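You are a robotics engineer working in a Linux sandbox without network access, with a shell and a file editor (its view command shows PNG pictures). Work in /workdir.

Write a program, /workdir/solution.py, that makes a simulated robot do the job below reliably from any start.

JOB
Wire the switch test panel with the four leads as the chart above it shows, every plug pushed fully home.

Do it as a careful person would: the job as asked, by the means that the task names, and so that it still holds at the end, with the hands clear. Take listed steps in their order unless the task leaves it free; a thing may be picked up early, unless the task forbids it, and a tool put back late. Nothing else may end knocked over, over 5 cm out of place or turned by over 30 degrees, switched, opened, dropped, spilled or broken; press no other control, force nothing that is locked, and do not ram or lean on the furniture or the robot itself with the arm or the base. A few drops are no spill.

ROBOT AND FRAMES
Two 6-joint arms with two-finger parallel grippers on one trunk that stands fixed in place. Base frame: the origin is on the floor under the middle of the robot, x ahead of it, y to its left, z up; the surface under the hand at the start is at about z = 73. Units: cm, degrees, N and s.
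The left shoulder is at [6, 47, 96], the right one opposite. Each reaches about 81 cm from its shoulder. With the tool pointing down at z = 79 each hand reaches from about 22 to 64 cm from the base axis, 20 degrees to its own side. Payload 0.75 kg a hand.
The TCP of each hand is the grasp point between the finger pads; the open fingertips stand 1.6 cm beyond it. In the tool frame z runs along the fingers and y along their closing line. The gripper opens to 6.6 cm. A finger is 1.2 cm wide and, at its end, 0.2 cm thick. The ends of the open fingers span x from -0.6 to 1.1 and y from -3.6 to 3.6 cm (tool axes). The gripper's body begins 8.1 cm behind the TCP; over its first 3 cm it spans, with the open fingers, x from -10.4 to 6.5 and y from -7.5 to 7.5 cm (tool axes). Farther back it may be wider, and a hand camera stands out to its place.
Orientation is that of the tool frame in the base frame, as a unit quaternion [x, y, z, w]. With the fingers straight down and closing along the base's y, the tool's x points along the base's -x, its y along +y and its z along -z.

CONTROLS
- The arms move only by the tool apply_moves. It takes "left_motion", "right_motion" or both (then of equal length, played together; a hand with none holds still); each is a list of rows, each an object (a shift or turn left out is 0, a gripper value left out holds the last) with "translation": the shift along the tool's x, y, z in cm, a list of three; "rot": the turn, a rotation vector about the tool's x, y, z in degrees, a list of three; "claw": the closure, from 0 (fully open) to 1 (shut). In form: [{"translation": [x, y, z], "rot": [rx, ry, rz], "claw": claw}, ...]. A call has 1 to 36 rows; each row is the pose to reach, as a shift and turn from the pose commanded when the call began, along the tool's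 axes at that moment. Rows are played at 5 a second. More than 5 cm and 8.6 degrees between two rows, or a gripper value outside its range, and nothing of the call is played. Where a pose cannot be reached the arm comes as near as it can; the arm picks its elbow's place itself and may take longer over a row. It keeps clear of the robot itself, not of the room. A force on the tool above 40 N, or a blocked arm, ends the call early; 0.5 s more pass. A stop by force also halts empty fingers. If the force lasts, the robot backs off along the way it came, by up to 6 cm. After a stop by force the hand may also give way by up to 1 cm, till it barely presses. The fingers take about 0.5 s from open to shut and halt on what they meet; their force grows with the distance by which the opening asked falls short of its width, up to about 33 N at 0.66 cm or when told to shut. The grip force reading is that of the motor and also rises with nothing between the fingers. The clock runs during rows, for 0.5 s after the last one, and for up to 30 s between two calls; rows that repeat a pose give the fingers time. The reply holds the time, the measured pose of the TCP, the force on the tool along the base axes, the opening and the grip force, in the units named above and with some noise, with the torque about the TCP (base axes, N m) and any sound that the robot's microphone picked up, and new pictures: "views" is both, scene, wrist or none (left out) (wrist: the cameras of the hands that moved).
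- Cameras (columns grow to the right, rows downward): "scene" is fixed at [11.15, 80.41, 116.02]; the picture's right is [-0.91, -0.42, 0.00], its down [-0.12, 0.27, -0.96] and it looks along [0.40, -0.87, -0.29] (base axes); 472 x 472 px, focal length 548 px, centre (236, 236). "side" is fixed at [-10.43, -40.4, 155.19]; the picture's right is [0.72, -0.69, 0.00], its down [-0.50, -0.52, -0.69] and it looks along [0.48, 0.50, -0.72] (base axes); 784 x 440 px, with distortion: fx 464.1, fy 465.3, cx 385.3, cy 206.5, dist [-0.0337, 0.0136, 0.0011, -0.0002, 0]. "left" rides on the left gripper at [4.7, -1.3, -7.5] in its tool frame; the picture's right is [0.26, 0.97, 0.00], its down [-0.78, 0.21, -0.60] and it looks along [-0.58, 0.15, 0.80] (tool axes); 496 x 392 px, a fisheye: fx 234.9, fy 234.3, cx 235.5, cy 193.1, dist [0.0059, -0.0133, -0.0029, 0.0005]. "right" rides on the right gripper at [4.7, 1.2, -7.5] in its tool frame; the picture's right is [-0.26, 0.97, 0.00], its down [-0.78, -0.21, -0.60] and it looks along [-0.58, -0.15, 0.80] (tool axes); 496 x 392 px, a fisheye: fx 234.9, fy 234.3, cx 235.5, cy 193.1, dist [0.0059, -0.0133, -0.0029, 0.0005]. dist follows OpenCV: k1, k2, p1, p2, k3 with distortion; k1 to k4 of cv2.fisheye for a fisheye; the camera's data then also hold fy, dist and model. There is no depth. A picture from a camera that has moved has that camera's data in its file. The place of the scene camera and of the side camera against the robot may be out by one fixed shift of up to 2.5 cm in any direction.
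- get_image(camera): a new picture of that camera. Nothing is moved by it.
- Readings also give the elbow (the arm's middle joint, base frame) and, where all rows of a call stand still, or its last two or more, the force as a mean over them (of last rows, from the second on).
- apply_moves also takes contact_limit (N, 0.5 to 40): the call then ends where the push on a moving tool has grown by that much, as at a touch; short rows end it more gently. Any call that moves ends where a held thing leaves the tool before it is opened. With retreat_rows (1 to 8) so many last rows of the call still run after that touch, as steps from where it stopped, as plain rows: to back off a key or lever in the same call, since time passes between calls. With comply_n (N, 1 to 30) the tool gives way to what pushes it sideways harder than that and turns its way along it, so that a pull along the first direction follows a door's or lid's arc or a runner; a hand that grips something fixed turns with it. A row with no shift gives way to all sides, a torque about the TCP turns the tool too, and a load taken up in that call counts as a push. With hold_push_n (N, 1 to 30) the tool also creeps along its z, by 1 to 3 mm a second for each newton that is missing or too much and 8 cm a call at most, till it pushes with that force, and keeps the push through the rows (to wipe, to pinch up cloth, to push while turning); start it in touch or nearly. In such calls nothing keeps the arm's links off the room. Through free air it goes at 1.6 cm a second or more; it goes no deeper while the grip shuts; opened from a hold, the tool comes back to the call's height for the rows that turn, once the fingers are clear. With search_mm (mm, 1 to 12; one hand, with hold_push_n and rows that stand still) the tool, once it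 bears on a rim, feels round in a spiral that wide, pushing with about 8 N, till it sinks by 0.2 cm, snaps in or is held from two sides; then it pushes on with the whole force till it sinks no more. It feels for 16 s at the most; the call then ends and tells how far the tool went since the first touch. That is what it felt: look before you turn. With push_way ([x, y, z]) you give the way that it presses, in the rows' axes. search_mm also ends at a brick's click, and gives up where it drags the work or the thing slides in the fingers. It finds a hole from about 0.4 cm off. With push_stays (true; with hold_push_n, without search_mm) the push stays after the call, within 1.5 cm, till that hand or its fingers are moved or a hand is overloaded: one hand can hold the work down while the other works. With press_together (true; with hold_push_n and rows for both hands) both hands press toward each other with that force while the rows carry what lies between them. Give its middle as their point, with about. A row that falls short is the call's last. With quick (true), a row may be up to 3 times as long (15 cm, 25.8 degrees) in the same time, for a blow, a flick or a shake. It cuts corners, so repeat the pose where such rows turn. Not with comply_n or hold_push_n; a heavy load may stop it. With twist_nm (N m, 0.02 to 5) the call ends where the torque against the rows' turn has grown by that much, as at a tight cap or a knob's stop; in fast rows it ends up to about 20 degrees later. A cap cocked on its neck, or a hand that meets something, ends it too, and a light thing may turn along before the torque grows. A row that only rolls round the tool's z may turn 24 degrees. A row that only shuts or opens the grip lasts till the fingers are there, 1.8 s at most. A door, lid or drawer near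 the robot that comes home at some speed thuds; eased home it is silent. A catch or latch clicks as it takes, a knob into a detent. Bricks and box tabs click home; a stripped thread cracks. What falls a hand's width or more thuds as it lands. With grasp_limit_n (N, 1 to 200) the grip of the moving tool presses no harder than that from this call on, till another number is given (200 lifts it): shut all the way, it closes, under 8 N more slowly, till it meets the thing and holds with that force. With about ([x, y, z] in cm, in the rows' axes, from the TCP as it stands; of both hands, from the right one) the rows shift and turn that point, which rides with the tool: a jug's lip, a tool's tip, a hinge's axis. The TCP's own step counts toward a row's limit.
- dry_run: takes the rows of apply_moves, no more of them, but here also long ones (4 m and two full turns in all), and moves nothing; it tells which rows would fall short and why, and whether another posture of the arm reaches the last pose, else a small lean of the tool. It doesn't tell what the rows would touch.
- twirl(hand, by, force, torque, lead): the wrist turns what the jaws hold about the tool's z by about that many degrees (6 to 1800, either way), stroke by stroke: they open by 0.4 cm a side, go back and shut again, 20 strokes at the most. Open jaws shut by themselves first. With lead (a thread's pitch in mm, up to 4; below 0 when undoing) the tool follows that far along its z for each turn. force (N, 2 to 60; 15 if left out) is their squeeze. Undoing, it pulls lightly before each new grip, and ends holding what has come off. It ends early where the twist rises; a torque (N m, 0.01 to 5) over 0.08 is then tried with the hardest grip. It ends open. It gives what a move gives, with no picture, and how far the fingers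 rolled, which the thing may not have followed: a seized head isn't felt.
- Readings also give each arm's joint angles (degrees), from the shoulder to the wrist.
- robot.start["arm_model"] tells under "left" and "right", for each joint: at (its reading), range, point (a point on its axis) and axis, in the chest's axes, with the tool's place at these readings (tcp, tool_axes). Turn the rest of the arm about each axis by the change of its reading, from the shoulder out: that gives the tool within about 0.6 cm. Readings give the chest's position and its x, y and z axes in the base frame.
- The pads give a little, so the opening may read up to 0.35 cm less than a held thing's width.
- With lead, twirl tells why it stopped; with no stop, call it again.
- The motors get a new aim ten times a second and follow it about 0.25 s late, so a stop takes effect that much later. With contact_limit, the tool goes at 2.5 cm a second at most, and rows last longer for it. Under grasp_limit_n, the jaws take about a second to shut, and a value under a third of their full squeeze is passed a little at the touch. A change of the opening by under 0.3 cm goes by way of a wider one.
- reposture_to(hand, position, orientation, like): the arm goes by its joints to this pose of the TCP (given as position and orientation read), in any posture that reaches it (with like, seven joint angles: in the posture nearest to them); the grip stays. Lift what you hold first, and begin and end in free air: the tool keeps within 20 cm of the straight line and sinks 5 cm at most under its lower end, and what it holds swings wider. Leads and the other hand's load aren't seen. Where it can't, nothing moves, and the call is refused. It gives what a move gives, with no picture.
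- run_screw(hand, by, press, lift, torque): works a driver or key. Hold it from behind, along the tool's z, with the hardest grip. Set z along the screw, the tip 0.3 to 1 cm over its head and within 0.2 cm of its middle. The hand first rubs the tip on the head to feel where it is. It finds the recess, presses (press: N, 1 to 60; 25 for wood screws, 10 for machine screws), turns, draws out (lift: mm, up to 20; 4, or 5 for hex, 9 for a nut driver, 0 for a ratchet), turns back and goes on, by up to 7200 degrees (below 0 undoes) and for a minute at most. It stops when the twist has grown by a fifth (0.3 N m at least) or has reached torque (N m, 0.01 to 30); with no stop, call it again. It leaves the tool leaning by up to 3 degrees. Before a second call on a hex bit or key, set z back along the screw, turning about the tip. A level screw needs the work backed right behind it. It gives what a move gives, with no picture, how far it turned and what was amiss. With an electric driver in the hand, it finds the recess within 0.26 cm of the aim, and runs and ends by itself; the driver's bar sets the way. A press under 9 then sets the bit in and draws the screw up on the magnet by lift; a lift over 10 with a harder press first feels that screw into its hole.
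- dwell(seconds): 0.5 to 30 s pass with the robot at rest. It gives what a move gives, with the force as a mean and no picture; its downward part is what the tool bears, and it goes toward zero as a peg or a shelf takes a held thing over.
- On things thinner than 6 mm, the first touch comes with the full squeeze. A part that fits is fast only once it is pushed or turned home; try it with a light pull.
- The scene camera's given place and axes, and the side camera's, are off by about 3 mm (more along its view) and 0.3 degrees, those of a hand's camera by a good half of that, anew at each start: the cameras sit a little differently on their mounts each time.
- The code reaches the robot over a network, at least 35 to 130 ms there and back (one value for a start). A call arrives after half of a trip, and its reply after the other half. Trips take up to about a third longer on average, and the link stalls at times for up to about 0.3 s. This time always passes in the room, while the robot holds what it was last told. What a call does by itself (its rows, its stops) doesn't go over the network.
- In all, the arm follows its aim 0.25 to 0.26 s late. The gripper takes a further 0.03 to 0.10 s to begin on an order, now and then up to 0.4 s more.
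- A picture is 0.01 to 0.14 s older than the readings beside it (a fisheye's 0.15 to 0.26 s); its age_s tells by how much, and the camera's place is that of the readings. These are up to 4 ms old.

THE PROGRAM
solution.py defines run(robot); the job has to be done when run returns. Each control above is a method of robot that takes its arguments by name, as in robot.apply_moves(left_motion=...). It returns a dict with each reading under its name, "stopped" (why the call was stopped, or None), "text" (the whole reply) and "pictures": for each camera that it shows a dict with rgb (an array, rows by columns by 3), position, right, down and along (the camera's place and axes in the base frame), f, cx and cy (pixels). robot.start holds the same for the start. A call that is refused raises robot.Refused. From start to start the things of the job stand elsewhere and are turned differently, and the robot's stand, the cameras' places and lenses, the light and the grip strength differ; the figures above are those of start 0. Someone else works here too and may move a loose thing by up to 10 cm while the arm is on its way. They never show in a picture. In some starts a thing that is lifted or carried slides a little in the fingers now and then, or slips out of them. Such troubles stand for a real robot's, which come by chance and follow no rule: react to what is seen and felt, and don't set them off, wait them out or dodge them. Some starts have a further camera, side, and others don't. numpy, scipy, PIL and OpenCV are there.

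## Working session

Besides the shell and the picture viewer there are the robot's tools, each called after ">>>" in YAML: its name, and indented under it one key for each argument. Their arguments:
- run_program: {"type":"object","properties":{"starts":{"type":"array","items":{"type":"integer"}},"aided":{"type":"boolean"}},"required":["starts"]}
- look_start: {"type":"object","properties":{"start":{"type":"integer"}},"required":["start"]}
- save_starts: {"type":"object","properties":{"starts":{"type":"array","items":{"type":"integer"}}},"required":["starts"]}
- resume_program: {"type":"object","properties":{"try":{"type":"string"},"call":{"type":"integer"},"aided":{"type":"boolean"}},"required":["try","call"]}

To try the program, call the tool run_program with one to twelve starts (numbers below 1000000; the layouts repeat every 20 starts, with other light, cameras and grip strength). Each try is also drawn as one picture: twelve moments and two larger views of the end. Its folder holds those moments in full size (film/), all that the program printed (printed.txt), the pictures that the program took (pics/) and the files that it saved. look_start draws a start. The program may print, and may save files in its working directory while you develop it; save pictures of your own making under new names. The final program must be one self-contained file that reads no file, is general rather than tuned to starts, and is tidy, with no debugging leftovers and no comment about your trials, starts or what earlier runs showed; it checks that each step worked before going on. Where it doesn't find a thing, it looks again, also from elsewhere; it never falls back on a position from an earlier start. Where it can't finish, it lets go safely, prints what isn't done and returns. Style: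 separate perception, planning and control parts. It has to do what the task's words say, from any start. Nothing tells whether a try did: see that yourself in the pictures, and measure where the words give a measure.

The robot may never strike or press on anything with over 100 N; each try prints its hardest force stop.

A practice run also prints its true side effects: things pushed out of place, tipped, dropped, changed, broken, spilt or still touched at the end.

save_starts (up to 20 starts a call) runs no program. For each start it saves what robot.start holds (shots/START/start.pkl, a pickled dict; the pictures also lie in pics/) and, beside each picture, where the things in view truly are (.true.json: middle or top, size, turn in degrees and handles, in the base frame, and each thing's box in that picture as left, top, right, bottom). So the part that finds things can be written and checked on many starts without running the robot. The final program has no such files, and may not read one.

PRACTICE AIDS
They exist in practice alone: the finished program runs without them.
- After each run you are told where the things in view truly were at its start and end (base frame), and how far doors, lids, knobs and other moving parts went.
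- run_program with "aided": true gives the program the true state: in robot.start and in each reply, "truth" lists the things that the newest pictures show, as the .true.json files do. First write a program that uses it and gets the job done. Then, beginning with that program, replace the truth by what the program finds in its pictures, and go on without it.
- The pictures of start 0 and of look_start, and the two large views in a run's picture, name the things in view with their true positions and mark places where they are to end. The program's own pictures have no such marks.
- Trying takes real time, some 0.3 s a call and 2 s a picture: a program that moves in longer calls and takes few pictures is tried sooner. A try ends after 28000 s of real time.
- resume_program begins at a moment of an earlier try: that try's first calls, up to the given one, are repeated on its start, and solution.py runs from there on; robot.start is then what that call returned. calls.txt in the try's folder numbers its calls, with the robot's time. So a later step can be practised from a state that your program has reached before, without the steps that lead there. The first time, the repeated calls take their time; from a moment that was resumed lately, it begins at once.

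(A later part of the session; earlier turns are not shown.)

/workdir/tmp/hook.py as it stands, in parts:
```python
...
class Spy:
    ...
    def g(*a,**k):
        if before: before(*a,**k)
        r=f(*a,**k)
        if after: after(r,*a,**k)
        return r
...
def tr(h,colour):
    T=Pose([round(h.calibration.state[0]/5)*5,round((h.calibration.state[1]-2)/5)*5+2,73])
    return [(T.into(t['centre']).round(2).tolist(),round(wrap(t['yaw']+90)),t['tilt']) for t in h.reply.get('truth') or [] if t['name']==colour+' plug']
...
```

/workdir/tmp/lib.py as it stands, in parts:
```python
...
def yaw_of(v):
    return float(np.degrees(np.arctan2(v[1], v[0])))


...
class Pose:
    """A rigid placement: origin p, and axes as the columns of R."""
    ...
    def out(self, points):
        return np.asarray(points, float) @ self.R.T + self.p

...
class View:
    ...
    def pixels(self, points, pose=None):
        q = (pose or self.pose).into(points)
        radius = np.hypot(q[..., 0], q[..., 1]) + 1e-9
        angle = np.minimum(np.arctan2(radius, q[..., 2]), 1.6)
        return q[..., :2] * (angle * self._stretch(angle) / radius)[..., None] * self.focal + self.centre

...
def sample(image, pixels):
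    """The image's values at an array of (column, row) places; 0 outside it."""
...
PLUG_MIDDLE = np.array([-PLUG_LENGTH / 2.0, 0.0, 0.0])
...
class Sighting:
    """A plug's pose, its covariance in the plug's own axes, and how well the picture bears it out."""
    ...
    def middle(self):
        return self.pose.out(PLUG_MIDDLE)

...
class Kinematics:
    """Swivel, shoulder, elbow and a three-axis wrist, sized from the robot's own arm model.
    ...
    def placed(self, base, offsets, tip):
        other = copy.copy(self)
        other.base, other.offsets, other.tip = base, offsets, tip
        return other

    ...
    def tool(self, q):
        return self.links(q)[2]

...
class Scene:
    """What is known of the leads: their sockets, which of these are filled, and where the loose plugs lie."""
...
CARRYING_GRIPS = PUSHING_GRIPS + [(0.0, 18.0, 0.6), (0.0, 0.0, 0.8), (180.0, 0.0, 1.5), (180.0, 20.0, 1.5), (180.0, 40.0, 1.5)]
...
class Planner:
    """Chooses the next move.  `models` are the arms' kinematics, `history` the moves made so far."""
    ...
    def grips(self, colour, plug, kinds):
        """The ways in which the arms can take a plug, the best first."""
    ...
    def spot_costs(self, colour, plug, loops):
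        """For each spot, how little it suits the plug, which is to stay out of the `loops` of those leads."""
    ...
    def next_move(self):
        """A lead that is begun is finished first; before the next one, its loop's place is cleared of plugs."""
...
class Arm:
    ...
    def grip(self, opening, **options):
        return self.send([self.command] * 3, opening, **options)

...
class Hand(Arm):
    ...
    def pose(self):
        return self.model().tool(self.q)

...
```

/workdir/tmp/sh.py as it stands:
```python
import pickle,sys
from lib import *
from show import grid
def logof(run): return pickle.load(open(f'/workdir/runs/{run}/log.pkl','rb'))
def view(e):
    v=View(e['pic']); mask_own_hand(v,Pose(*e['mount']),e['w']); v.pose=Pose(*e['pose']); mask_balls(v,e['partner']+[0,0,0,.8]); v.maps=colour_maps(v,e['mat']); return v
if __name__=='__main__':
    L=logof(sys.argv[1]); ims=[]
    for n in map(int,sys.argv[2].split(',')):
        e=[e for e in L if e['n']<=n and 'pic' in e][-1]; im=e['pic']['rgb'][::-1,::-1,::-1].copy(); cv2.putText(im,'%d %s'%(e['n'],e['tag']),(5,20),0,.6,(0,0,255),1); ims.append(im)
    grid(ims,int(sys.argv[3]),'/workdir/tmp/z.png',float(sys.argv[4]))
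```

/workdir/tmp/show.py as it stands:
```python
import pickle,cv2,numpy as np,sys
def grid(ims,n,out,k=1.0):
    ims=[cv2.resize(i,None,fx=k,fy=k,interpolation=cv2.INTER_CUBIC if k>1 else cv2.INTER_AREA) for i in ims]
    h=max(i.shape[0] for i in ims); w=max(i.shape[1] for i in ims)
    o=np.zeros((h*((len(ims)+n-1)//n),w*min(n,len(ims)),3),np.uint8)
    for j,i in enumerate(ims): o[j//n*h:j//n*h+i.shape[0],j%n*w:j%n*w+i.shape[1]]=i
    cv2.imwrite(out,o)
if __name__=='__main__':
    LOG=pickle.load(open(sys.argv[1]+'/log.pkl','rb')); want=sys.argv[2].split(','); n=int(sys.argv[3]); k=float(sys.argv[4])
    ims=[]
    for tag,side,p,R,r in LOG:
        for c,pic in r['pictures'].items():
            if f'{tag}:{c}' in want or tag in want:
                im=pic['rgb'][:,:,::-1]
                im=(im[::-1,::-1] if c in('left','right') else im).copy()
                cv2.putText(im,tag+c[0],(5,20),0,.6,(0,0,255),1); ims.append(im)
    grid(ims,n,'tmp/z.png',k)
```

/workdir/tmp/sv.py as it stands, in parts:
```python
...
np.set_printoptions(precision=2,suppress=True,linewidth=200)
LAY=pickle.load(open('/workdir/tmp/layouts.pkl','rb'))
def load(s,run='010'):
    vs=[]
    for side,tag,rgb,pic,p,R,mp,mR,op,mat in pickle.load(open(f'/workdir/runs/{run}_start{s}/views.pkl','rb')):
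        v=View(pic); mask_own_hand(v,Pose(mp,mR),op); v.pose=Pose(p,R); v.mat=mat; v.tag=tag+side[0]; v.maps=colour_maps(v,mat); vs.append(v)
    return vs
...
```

```bash
cd /workdir/tmp && python3 - <<'EOF'
from sh import *
np.set_printoptions(precision=2,suppress=True,linewidth=200)
L=logof('013_start33')
def show(a,b,col):
    for e in L[a-1:b]:
        t=[t for t in e['truth'] or [] if t['name']==col+' plug' and t['centre'][2]>76]
        print(e['n'],np.round(e['F']).astype(int),[(x['centre'],x['yaw'],x['tilt']) for x in t])
    print('\n')
show(48,68,'black'); print(L[47]['truth'][0])
EOF
ls /workdir/runs; cat /workdir/runs/013_start33/calls.txt | sed -n 45,70p | cut -c1-200
```

```text
48 [-10  -8   4] [([51.5, -13.5, 78.1], -91.0, 89)]
49 [ -8 -10   2] [([51.6, -13.4, 78.1], -91.0, 89)]
50 [-7 -7  4] [([51.9, -13.6, 78.2], -91.0, 89)]
51 [-9 -8  4] [([52.0, -13.5, 78.1], -91.0, 89)]
52 [-10  -9   4] [([52.2, -13.5, 78.0], -91.0, 89)]
53 [ -9 -10   4] [([52.3, -13.4, 78.1], -91.0, 89)]
54 [-11 -10   4] [([52.4, -13.5, 78.1], -91.0, 89)]
55 [-12 -10   3] [([52.5, -13.5, 78.1], -91.0, 88)]
56 [-8 -4  2] [([52.6, -13.5, 78.1], -91.0, 88)]
57 [-14  -6   2] [([52.6, -13.5, 78.1], -91.0, 88)]
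58 [-12  -4   1] [([52.7, -13.5, 78.1], -90.0, 88)]
59 [-12  -3  -1] [([52.8, -13.5, 78.1], -90.0, 88)]
60 [-13   0   1] [([53.0, -13.5, 78.2], -90.0, 86)]
61 [-19  -6   2] [([53.0, -13.5, 78.2], -90.0, 85)]
62 [-23  -7   2] [([53.0, -13.5, 78.2], -90.0, 85)]
63 [-26 -10   1] [([53.0, -13.5, 78.2], -90.0, 85)]
64 [-26  -6   0] [([53.1, -13.5, 78.2], -90.0, 85)]
65 [-25  -3   1] [([53.1, -13.5, 78.2], -90.0, 84)]
66 [-30  -7   1] [([53.1, -13.5, 78.3], -90.0, 84)]
67 [-3 -2 -1] [([53.1, -13.5, 78.2], -90.0, 85)]
68 [10 10 -7] [([50.8, -13.4, 78.0], -89.0, 86)]


{'name': 'red test lead', 'centre': [29.5, -0.6, 73.3], 'corners': [[37.3, 2.1, 73.6], [24.8, 2.6, 73.2], [24.0, -2.6, 73.2], [37.0, -4.2, 73.6]], 'top_z': 73.6}
002_start0
003_start0
004_start1
004_start13
004_start15
005_start13
006_start13
007_start13
008_start13
009_start14
010_start20
010_start21
010_start22
010_start23
010_start24
010_start25
010_start26
010_start27
010_start28
010_start29
011_start24
012_start21
012_start22
012_start29
013_start30
013_start31
013_start32
013_start33
45 137.0 s apply_moves
46 138.1 s apply_moves
47 138.9 s apply_moves
48 139.6 s apply_moves
49 140.9 s apply_moves
50 141.6 s apply_moves
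51 142.3 s apply_moves
52 143.1 s apply_moves
53 144.0 s apply_moves
54 144.7 s apply_moves
55 145.4 s apply_moves
56 146.2 s apply_moves
57 147.0 s apply_moves
58 147.7 s apply_moves
59 148.5 s apply_moves
60 149.5 s apply_moves
61 150.3 s apply_moves
62 151.0 s apply_moves
63 151.8 s apply_moves
64 152.5 s apply_moves
65 153.3 s apply_moves
66 154.0 s apply_moves
67 155.0 s apply_moves
68 156.3 s apply_moves
69 157.5 s apply_moves
70 158.2 s apply_moves
```

```bash
cd /workdir/tmp && cat > pu.py <<'EOF'
from sh import *
import re
LAY=pickle.load(open('layouts.pkl','rb'))
for run in sys.argv[1:]:
    L=logof(run); P=LAY[int(run.split('start')[1])%20][0]
    lines=open(f'/workdir/runs/{run}/notes.txt').read().split('\n')
    for i,l in enumerate(lines):
        if ' pushed ' in l:
            n=int(l[1:l.index(']')]); tr=np.array([[float(x) for x in w.split('/')] for w in l.split()[2:]]); ok='True' in lines[i+1]
            if tr[:,0].max()<0.7: continue
            es=L[n-len(tr):n]; col=[e for e in L[:n] if 'colour' in e][-1]['colour']
            ts=[min([t for t in e['truth'] if t['name']==col+' plug'],key=lambda t:abs(t['centre'][2]-78)+abs(t['centre'][0]-P[0]+2)+(abs(t['centre'][0]-P[0]+1.4)<.06 and e is not es[-1] and e is not es[-2])*3,default=None) for e in es]
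            if None in ts: continue
            F=np.array([e['F'] for e in es]); F0=F[:3,0].mean()
            k=len(tr)-(3 if ok else 1); j=int(np.argmax(tr[:,0]>0.45))
            print(run[-2:],n,col[:3],'OK' if ok else 'NO','F %2.0f'%(F0-F[j:k+1,0].min()),'start tilt',ts[0]['tilt'],'| entry z %.2f tilt'%tr[j,2],ts[j]['tilt'],'| end d %.2f true %.1f dy %.2f dz %.2f tilt'%(tr[k,0],ts[k]['centre'][0]-P[0]+2.8,*(tr[k]-tr[j])[1:]),ts[k]['tilt'],'yaw',ts[k]['yaw']+90,re.findall(r'roll \S+',lines[i+1])[0])
EOF
python3 pu.py 013_start30 013_start31 013_start32 013_start33
```

```text
30 71 red OK F 15 start tilt 90 | entry z -0.01 tilt 90 | end d 1.55 true 1.2 dy -0.06 dz -0.16 tilt 92 yaw 2.0 roll 0.0
30 105 red OK F 12 start tilt 92 | entry z -0.05 tilt 92 | end d 1.43 true 1.2 dy -0.04 dz 0.07 tilt 91 yaw 1.0 roll -15.0
30 154 blu OK F 15 start tilt 92 | entry z -0.09 tilt 93 | end d 1.14 true 1.0 dy -0.01 dz -0.01 tilt 92 yaw 1.0 roll 0.0
30 319 blu OK F 13 start tilt 91 | entry z -0.10 tilt 91 | end d 1.15 true 1.0 dy -0.03 dz 0.02 tilt 91 yaw 1.0 roll 0.0
30 384 bla OK F 13 start tilt 92 | entry z -0.25 tilt 91 | end d 1.00 true 1.1 dy -0.03 dz 0.00 tilt 91 yaw 1.0 roll -15.0
30 419 yel OK F 13 start tilt 89 | entry z 0.05 tilt 90 | end d 1.20 true 1.2 dy 0.04 dz 0.06 tilt 89 yaw 1.0 roll 0.0
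31 50 yel OK F 13 start tilt 90 | entry z 0.06 tilt 92 | end d 1.22 true 1.2 dy 0.00 dz 0.00 tilt 91 yaw 1.0 roll 0.0
31 85 yel OK F 13 start tilt 91 | entry z 0.02 tilt 92 | end d 1.05 true 1.1 dy -0.05 dz -0.02 tilt 92 yaw 1.0 roll -15.0
31 151 red OK F 15 start tilt 88 | entry z -0.00 tilt 88 | end d 1.33 true 1.2 dy -0.02 dz -0.02 tilt 88 yaw 1.0 roll 0.0
31 186 red OK F 14 start tilt 90 | entry z -0.03 tilt 90 | end d 1.38 true 1.2 dy -0.02 dz -0.03 tilt 91 yaw 1.0 roll 0.0
31 235 blu NO F 23 start tilt 91 | entry z -0.16 tilt 89 | end d 1.23 true 1.0 dy -0.01 dz 0.17 tilt 86 yaw 1.0 roll 0.0
31 258 blu OK F 13 start tilt 91 | entry z -0.05 tilt 91 | end d 1.49 true 1.2 dy -0.05 dz -0.01 tilt 91 yaw 1.0 roll 0.0
31 296 blu NO F 22 start tilt 91 | entry z -0.14 tilt 91 | end d 1.26 true 1.4 dy 5.46 dz 0.01 tilt 91 yaw 1.0 roll -0.0
31 329 blu NO F 20 start tilt 91 | entry z -0.03 tilt 91 | end d 1.36 true 1.4 dy -0.01 dz -0.01 tilt 91 yaw 1.0 roll -1.0
31 396 bla OK F 13 start tilt 92 | entry z -0.12 tilt 91 | end d 1.29 true 1.2 dy -0.07 dz 0.12 tilt 89 yaw 0.0 roll 0.0
31 434 bla OK F 19 start tilt 90 | entry z 0.07 tilt 86 | end d 1.05 true 1.1 dy 0.01 dz -0.03 tilt 86 yaw -1.0 roll 0.0
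32 85 red OK F 10 start tilt 90 | entry z -0.06 tilt 93 | end d 1.30 true 1.1 dy 0.01 dz 0.12 tilt 90 yaw 0.0 roll 0.0
32 122 red OK F 14 start tilt 90 | entry z 0.05 tilt 91 | end d 1.44 true 1.2 dy -0.03 dz -0.03 tilt 91 yaw 1.0 roll 0.0
32 175 bla OK F 13 start tilt 90 | entry z 0.00 tilt 89 | end d 1.26 true 1.2 dy -0.01 dz 0.11 tilt 88 yaw 0.0 roll 0.0
32 214 bla OK F 15 start tilt 89 | entry z 0.00 tilt 90 | end d 1.30 true 1.2 dy 0.03 dz -0.15 tilt 93 yaw 0.0 roll 0.0
32 252 yel OK F 12 start tilt 91 | entry z 0.18 tilt 91 | end d 1.27 true 1.2 dy 0.00 dz 0.05 tilt 90 yaw 182.0 roll 40.0
32 291 blu OK F 16 start tilt 92 | entry z -0.13 tilt 92 | end d 1.49 true 1.2 dy 0.03 dz 0.12 tilt 90 yaw 0.0 roll 0.0
33 66 bla NO F 21 start tilt 89 | entry z -0.07 tilt 88 | end d 1.02 true 0.9 dy -0.03 dz 0.17 tilt 84 yaw 0.0 roll 0.0
33 122 bla NO F 22 start tilt 88 | entry z -0.05 tilt 86 | end d 0.97 true 0.8 dy 0.04 dz 0.26 tilt 80 yaw 0.0 roll 0.0
33 176 bla NO F 20 start tilt 81 | entry z 0.04 tilt 81 | end d 1.05 true 0.8 dy 0.03 dz 0.11 tilt 78 yaw 0.0 roll 0.0
33 214 bla NO F 24 start tilt 81 | entry z 0.02 tilt 82 | end d 1.13 true 0.8 dy 0.05 dz -0.08 tilt 81 yaw -2.0 roll 0.0
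33 256 bla OK F  8 start tilt 89 | entry z 0.04 tilt 89 | end d 1.24 true 1.1 dy -0.04 dz -0.02 tilt 88 yaw -1.0 roll -15.0
33 292 bla OK F 14 start tilt 89 | entry z -0.03 tilt 89 | end d 1.34 true 1.2 dy 0.00 dz -0.02 tilt 89 yaw -1.0 roll 0.0
33 410 yel OK F 13 start tilt 91 | entry z 0.09 tilt 89 | end d 1.38 true 1.2 dy 0.03 dz -0.01 tilt 89 yaw 1.0 roll 0.0
33 475 red OK F 11 start tilt 89 | entry z -0.05 tilt 89 | end d 1.49 true 1.2 dy 0.05 dz 0.00 tilt 89 yaw 1.0 roll 0.0
33 524 blu NO F 19 start tilt 92 | entry z -0.05 tilt 91 | end d 1.30 true 1.2 dy 0.01 dz 0.27 tilt 86 yaw 1.0 roll 0.0
33 599 blu OK F 16 start tilt 91 | entry z -0.16 tilt 91 | end d 1.39 true 1.2 dy 0.02 dz 0.24 tilt 87 yaw 0.0 roll 0.0
```

```bash
cd /workdir/tmp && cat > rp.py <<'EOF'
from sh import *
import time
np.set_printoptions(precision=2,suppress=True,linewidth=200)
def restore(run,n,L=None):
    L=L or logof(run); e=[e for e in L[:n] if 'scene' in e][-1]; s=e['scene']
    sc=Scene(); sc.wiring=s['wiring']; sc.filled=set(s['filled']); sc.served=set(s['filled'])
    sc.loose={c:[Sighting(Pose(p,R),cov,score) for p,R,cov,score in ps] for c,ps in s['loose'].items()}
    sc.views=[view(x) for x in [x for x in L[:e['n']] if 'pic' in x][-s['nviews']:]]
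    st=pickle.load(open('/workdir/shots/0/start.pkl','rb'))
    models={side:Kinematics(st['arm_model'][side],np.array(st['chest position'])).placed(Pose(m[0],m[1]),m[2],Pose(m[3],m[4])) for side,m in s['models'].items()}
    return sc,models
def desc(m):
    if m is None: return 'none'
    z=m.grip.tool.R[:,2]
    return ' '.join(map(str,(m.colour,m.plug.middle[:2],round(m.plug.yaw),m.grip.side,'tilt',round(np.degrees(np.arctan2(z[0],-z[2]))),'rev' if m.grip.tool.R[1,1]<0 else '','open',m.grip.opening,'FOULED'*int(m.grip.fouled),'->',m.socket if m.spot is None else (m.spot.out(PLUG_MIDDLE)[:2],round(yaw_of(m.spot.R[:,0]))))))
if __name__=='__main__':
    for a in sys.argv[1:]:
        run,n=a.split(':'); sc,models=restore(run,int(n)); P=Planner(models,sc,[])
        print(a,sorted(sc.filled))
        for c,ps in sc.loose.items():
            for p in ps:
                gs=P.grips(c,p,CARRYING_GRIPS)
                print('  ',c,p.middle,round(p.yaw),[(g.side[0],round(np.degrees(np.arctan2(g.tool.R[0,2],-g.tool.R[2,2]))),'rev'*int(g.tool.R[1,1]<0),g.opening,'F'*int(g.fouled)) for g in gs],'spots',np.isfinite(P.spot_costs(c,p,[])).sum())
        t=time.time(); print('  ',desc(P.next_move()),round(time.time()-t,1))
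EOF
python3 rp.py 013_start30:572 013_start31:443 013_start32:456 013_start33:620
```

```text
013_start30:572 [0, 1, 2, 3, 5, 6]
   yellow [-12.29  14.74   0.71] 132 [('l', -20, 'rev', 3.2, ''), ('l', -20, 'rev', 3.2, ''), ('l', 0, 'rev', 3.2, ''), ('l', -40, 'rev', 3.2, ''), ('l', 0, '', 3.2, '')] spots 0
   black [-11.16   6.18   0.65] 57 [('l', 40, '', 3.2, ''), ('l', 40, '', 3.2, ''), ('l', 33, '', 3.2, ''), ('l', 33, '', 3.2, ''), ('l', 18, '', 3.2, ''), ('l', 46, '', 3.2, ''), ('l', 46, '', 3.2, ''), ('l', 0, '', 3.2, ''), ('l', 18, '', 3.2, ''), ('l', 0, 'rev', 3.2, ''), ('l', -20, 'rev', 3.2, ''), ('l', -20, 'rev', 3.2, '')] spots 0
   none 2.7
013_start31:443 [0, 1, 2, 3, 4, 6, 7]
   blue [-11.83  19.21   0.79] 35 [('l', 40, '', 3.2, 'F'), ('l', 40, '', 3.2, 'F'), ('l', 33, '', 3.2, 'F'), ('l', 33, '', 3.2, 'F'), ('l', 46, '', 3.2, 'F'), ('l', 46, '', 3.2, 'F'), ('l', 18, '', 3.2, 'F'), ('l', 0, '', 3.2, 'F'), ('l', 18, '', 3.2, 'F'), ('l', 0, 'rev', 3.2, 'F'), ('l', -20, 'rev', 3.2, 'F'), ('l', -20, 'rev', 3.2, 'F')] spots 0
   none 2.9
013_start32:456 [0, 1, 2, 5, 6, 7]
   yellow [-15.43  14.83   0.6 ] 129 [('l', -20, 'rev', 3.2, ''), ('l', -40, 'rev', 3.2, ''), ('l', 0, 'rev', 3.2, '')] spots 0
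   blue [-3.   -8.02  0.66] -14 [] spots 0
   none 1.5
013_start33:620 [1, 2, 5, 6, 7]
   red [-9.83  9.92  0.62] -105 [('l', -20, 'rev', 3.2, 'F'), ('l', -20, 'rev', 3.2, 'F')] spots 0
   blue [ -3.67 -10.33   0.82] -38 [] spots 0
   none 2.5
```

View /workdir/runs/013_start31/film.png

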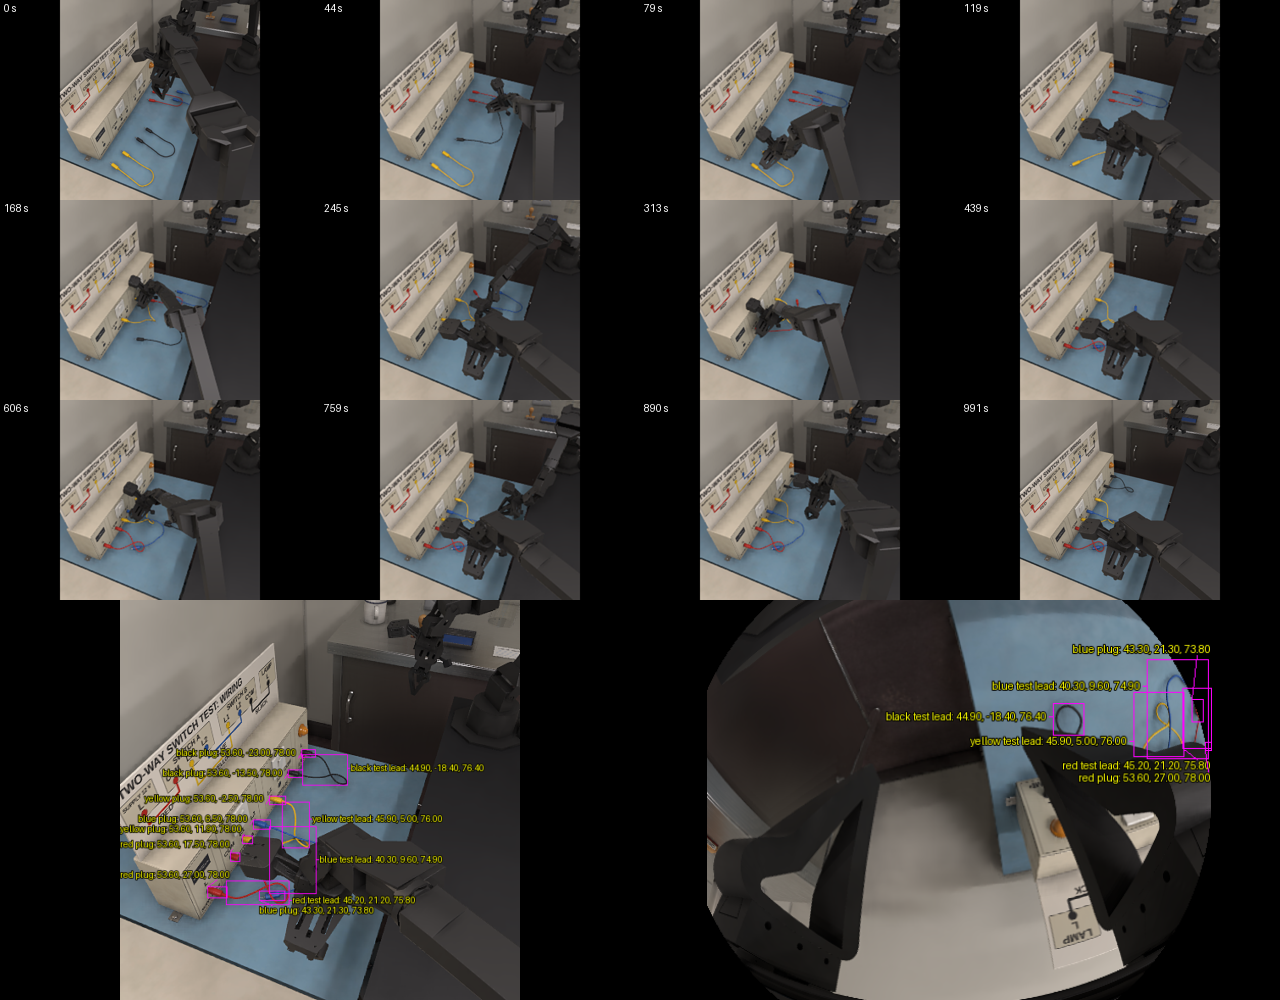

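```bash
cd /workdir/tmp && cat > ft.py <<'EOF'
from sh import *
np.set_printoptions(precision=2,suppress=True,linewidth=220)
zs=np.arange(-0.8,1.5,0.1); print(zs)
for run in ['013_start30','013_start31','013_start32','013_start33']:
    L=logof(run)
    for tag in ('survey','in'):
        C=[];T=[]
        for e in [e for e in L if 'pic' in e and e['tag']==tag and e['fix'][0]>=(6 if tag=='survey' else 2) and e['fix'][2]>40][:12]:
            v=view(e); ys=np.arange(-28,28,.25); ys=ys[np.abs(ys-v.pose.p[1])<10]
            P=np.stack(np.broadcast_arrays(0.,ys[:,None],zs[None]),-1); px=v.pixels(P)
            ok=sample(v.clear,px).min(1)>.99
            if ok.sum()<20: continue
            im=sample(v.image,px)[ok]
            C.append(np.median(np.log((im[...,0]+8)/(im[...,2]+8)),0)); T.append(np.median(np.log(im.mean(-1)+8),0))
        if C: print(run[-2:],tag[:2],len(C),'C',np.mean(C,0)); print('        T',np.mean(T,0)-np.mean(T,0)[-1])
EOF
python3 ft.py
```

```text
[-0.8 -0.7 -0.6 -0.5 -0.4 -0.3 -0.2 -0.1 -0.   0.1  0.2  0.3  0.4  0.5  0.6  0.7  0.8  0.9  1.   1.1  1.2  1.3  1.4]
30 su 12 C [-0.36 -0.36 -0.36 -0.36 -0.35 -0.35 -0.33 -0.31 -0.27 -0.22 -0.16 -0.09 -0.03  0.01  0.04  0.06  0.08  0.08  0.08  0.08  0.08  0.08  0.07]
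        T [-0.02 -0.03 -0.04 -0.05 -0.07 -0.08 -0.1  -0.12 -0.15 -0.17 -0.18 -0.16 -0.12 -0.09 -0.08 -0.09 -0.11 -0.09 -0.06 -0.02  0.    0.01  0.  ]
30 in 2 C [-0.36 -0.36 -0.36 -0.36 -0.36 -0.36 -0.35 -0.35 -0.33 -0.29 -0.18 -0.04  0.02  0.04  0.04  0.04  0.04  0.04  0.04  0.04  0.04  0.03  0.03]
        T [ 0.09  0.07  0.05  0.02 -0.01 -0.05 -0.1  -0.16 -0.25 -0.37 -0.47 -0.35 -0.18 -0.11 -0.09 -0.1  -0.19 -0.19 -0.05 -0.01  0.01  0.02  0.  ]
31 su 12 C [-0.29 -0.3  -0.3  -0.3  -0.29 -0.28 -0.27 -0.24 -0.2  -0.14 -0.07 -0.01  0.05  0.09  0.12  0.14  0.15  0.15  0.15  0.14  0.14  0.14  0.14]
        T [-0.08 -0.09 -0.1  -0.11 -0.13 -0.14 -0.16 -0.18 -0.2  -0.22 -0.2  -0.16 -0.1  -0.06 -0.07 -0.1  -0.11 -0.09 -0.04  0.01  0.03  0.01  0.  ]
31 in 3 C [-0.29 -0.29 -0.29 -0.29 -0.29 -0.29 -0.29 -0.3  -0.28 -0.24 -0.11  0.05  0.11  0.12  0.13  0.12  0.13  0.14  0.12  0.12  0.12  0.12  0.12]
        T [-0.04 -0.05 -0.07 -0.08 -0.11 -0.14 -0.19 -0.23 -0.3  -0.4  -0.59 -0.39 -0.17 -0.14 -0.13 -0.1  -0.3  -0.36 -0.05 -0.03 -0.01  0.02  0.  ]
32 su 12 C [-0.3  -0.3  -0.3  -0.3  -0.29 -0.29 -0.27 -0.25 -0.22 -0.17 -0.12 -0.07 -0.02  0.02  0.06  0.08  0.09  0.1   0.1   0.1   0.1   0.09  0.09]
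        T [ 0.07  0.06  0.05  0.04  0.03  0.01 -0.   -0.02 -0.05 -0.07 -0.09 -0.09 -0.08 -0.07 -0.06 -0.07 -0.07 -0.06 -0.03  0.    0.02  0.01  0.  ]
32 in 1 C [-0.27 -0.27 -0.27 -0.27 -0.27 -0.27 -0.27 -0.26 -0.25 -0.21 -0.14 -0.    0.07  0.1   0.11  0.1   0.11  0.11  0.1   0.1   0.1   0.1   0.09]
        T [ 0.09  0.08  0.06  0.05  0.03 -0.   -0.05 -0.1  -0.15 -0.22 -0.39 -0.34 -0.15 -0.06 -0.03 -0.04 -0.2  -0.22 -0.02  0.06  0.08  0.1   0.  ]
33 su 12 C [-0.34 -0.34 -0.34 -0.34 -0.33 -0.32 -0.31 -0.29 -0.26 -0.22 -0.17 -0.12 -0.07 -0.03  0.    0.02  0.04  0.04  0.04  0.04  0.04  0.04  0.04]
        T [ 0.02  0.   -0.01 -0.02 -0.03 -0.05 -0.06 -0.08 -0.11 -0.13 -0.14 -0.14 -0.12 -0.1  -0.09 -0.09 -0.09 -0.08 -0.05 -0.01  0.01  0.01  0.  ]
33 in 4 C [-0.36 -0.36 -0.36 -0.36 -0.35 -0.35 -0.35 -0.35 -0.34 -0.3  -0.22 -0.1  -0.03 -0.01 -0.01 -0.01 -0.01 -0.01 -0.01 -0.01 -0.01 -0.01 -0.01]
        T [ 0.1   0.09  0.08  0.06  0.04 -0.01 -0.06 -0.1  -0.14 -0.23 -0.35 -0.29 -0.16 -0.11 -0.09 -0.1  -0.22 -0.23 -0.08 -0.03 -0.01 -0.    0.  ]
```

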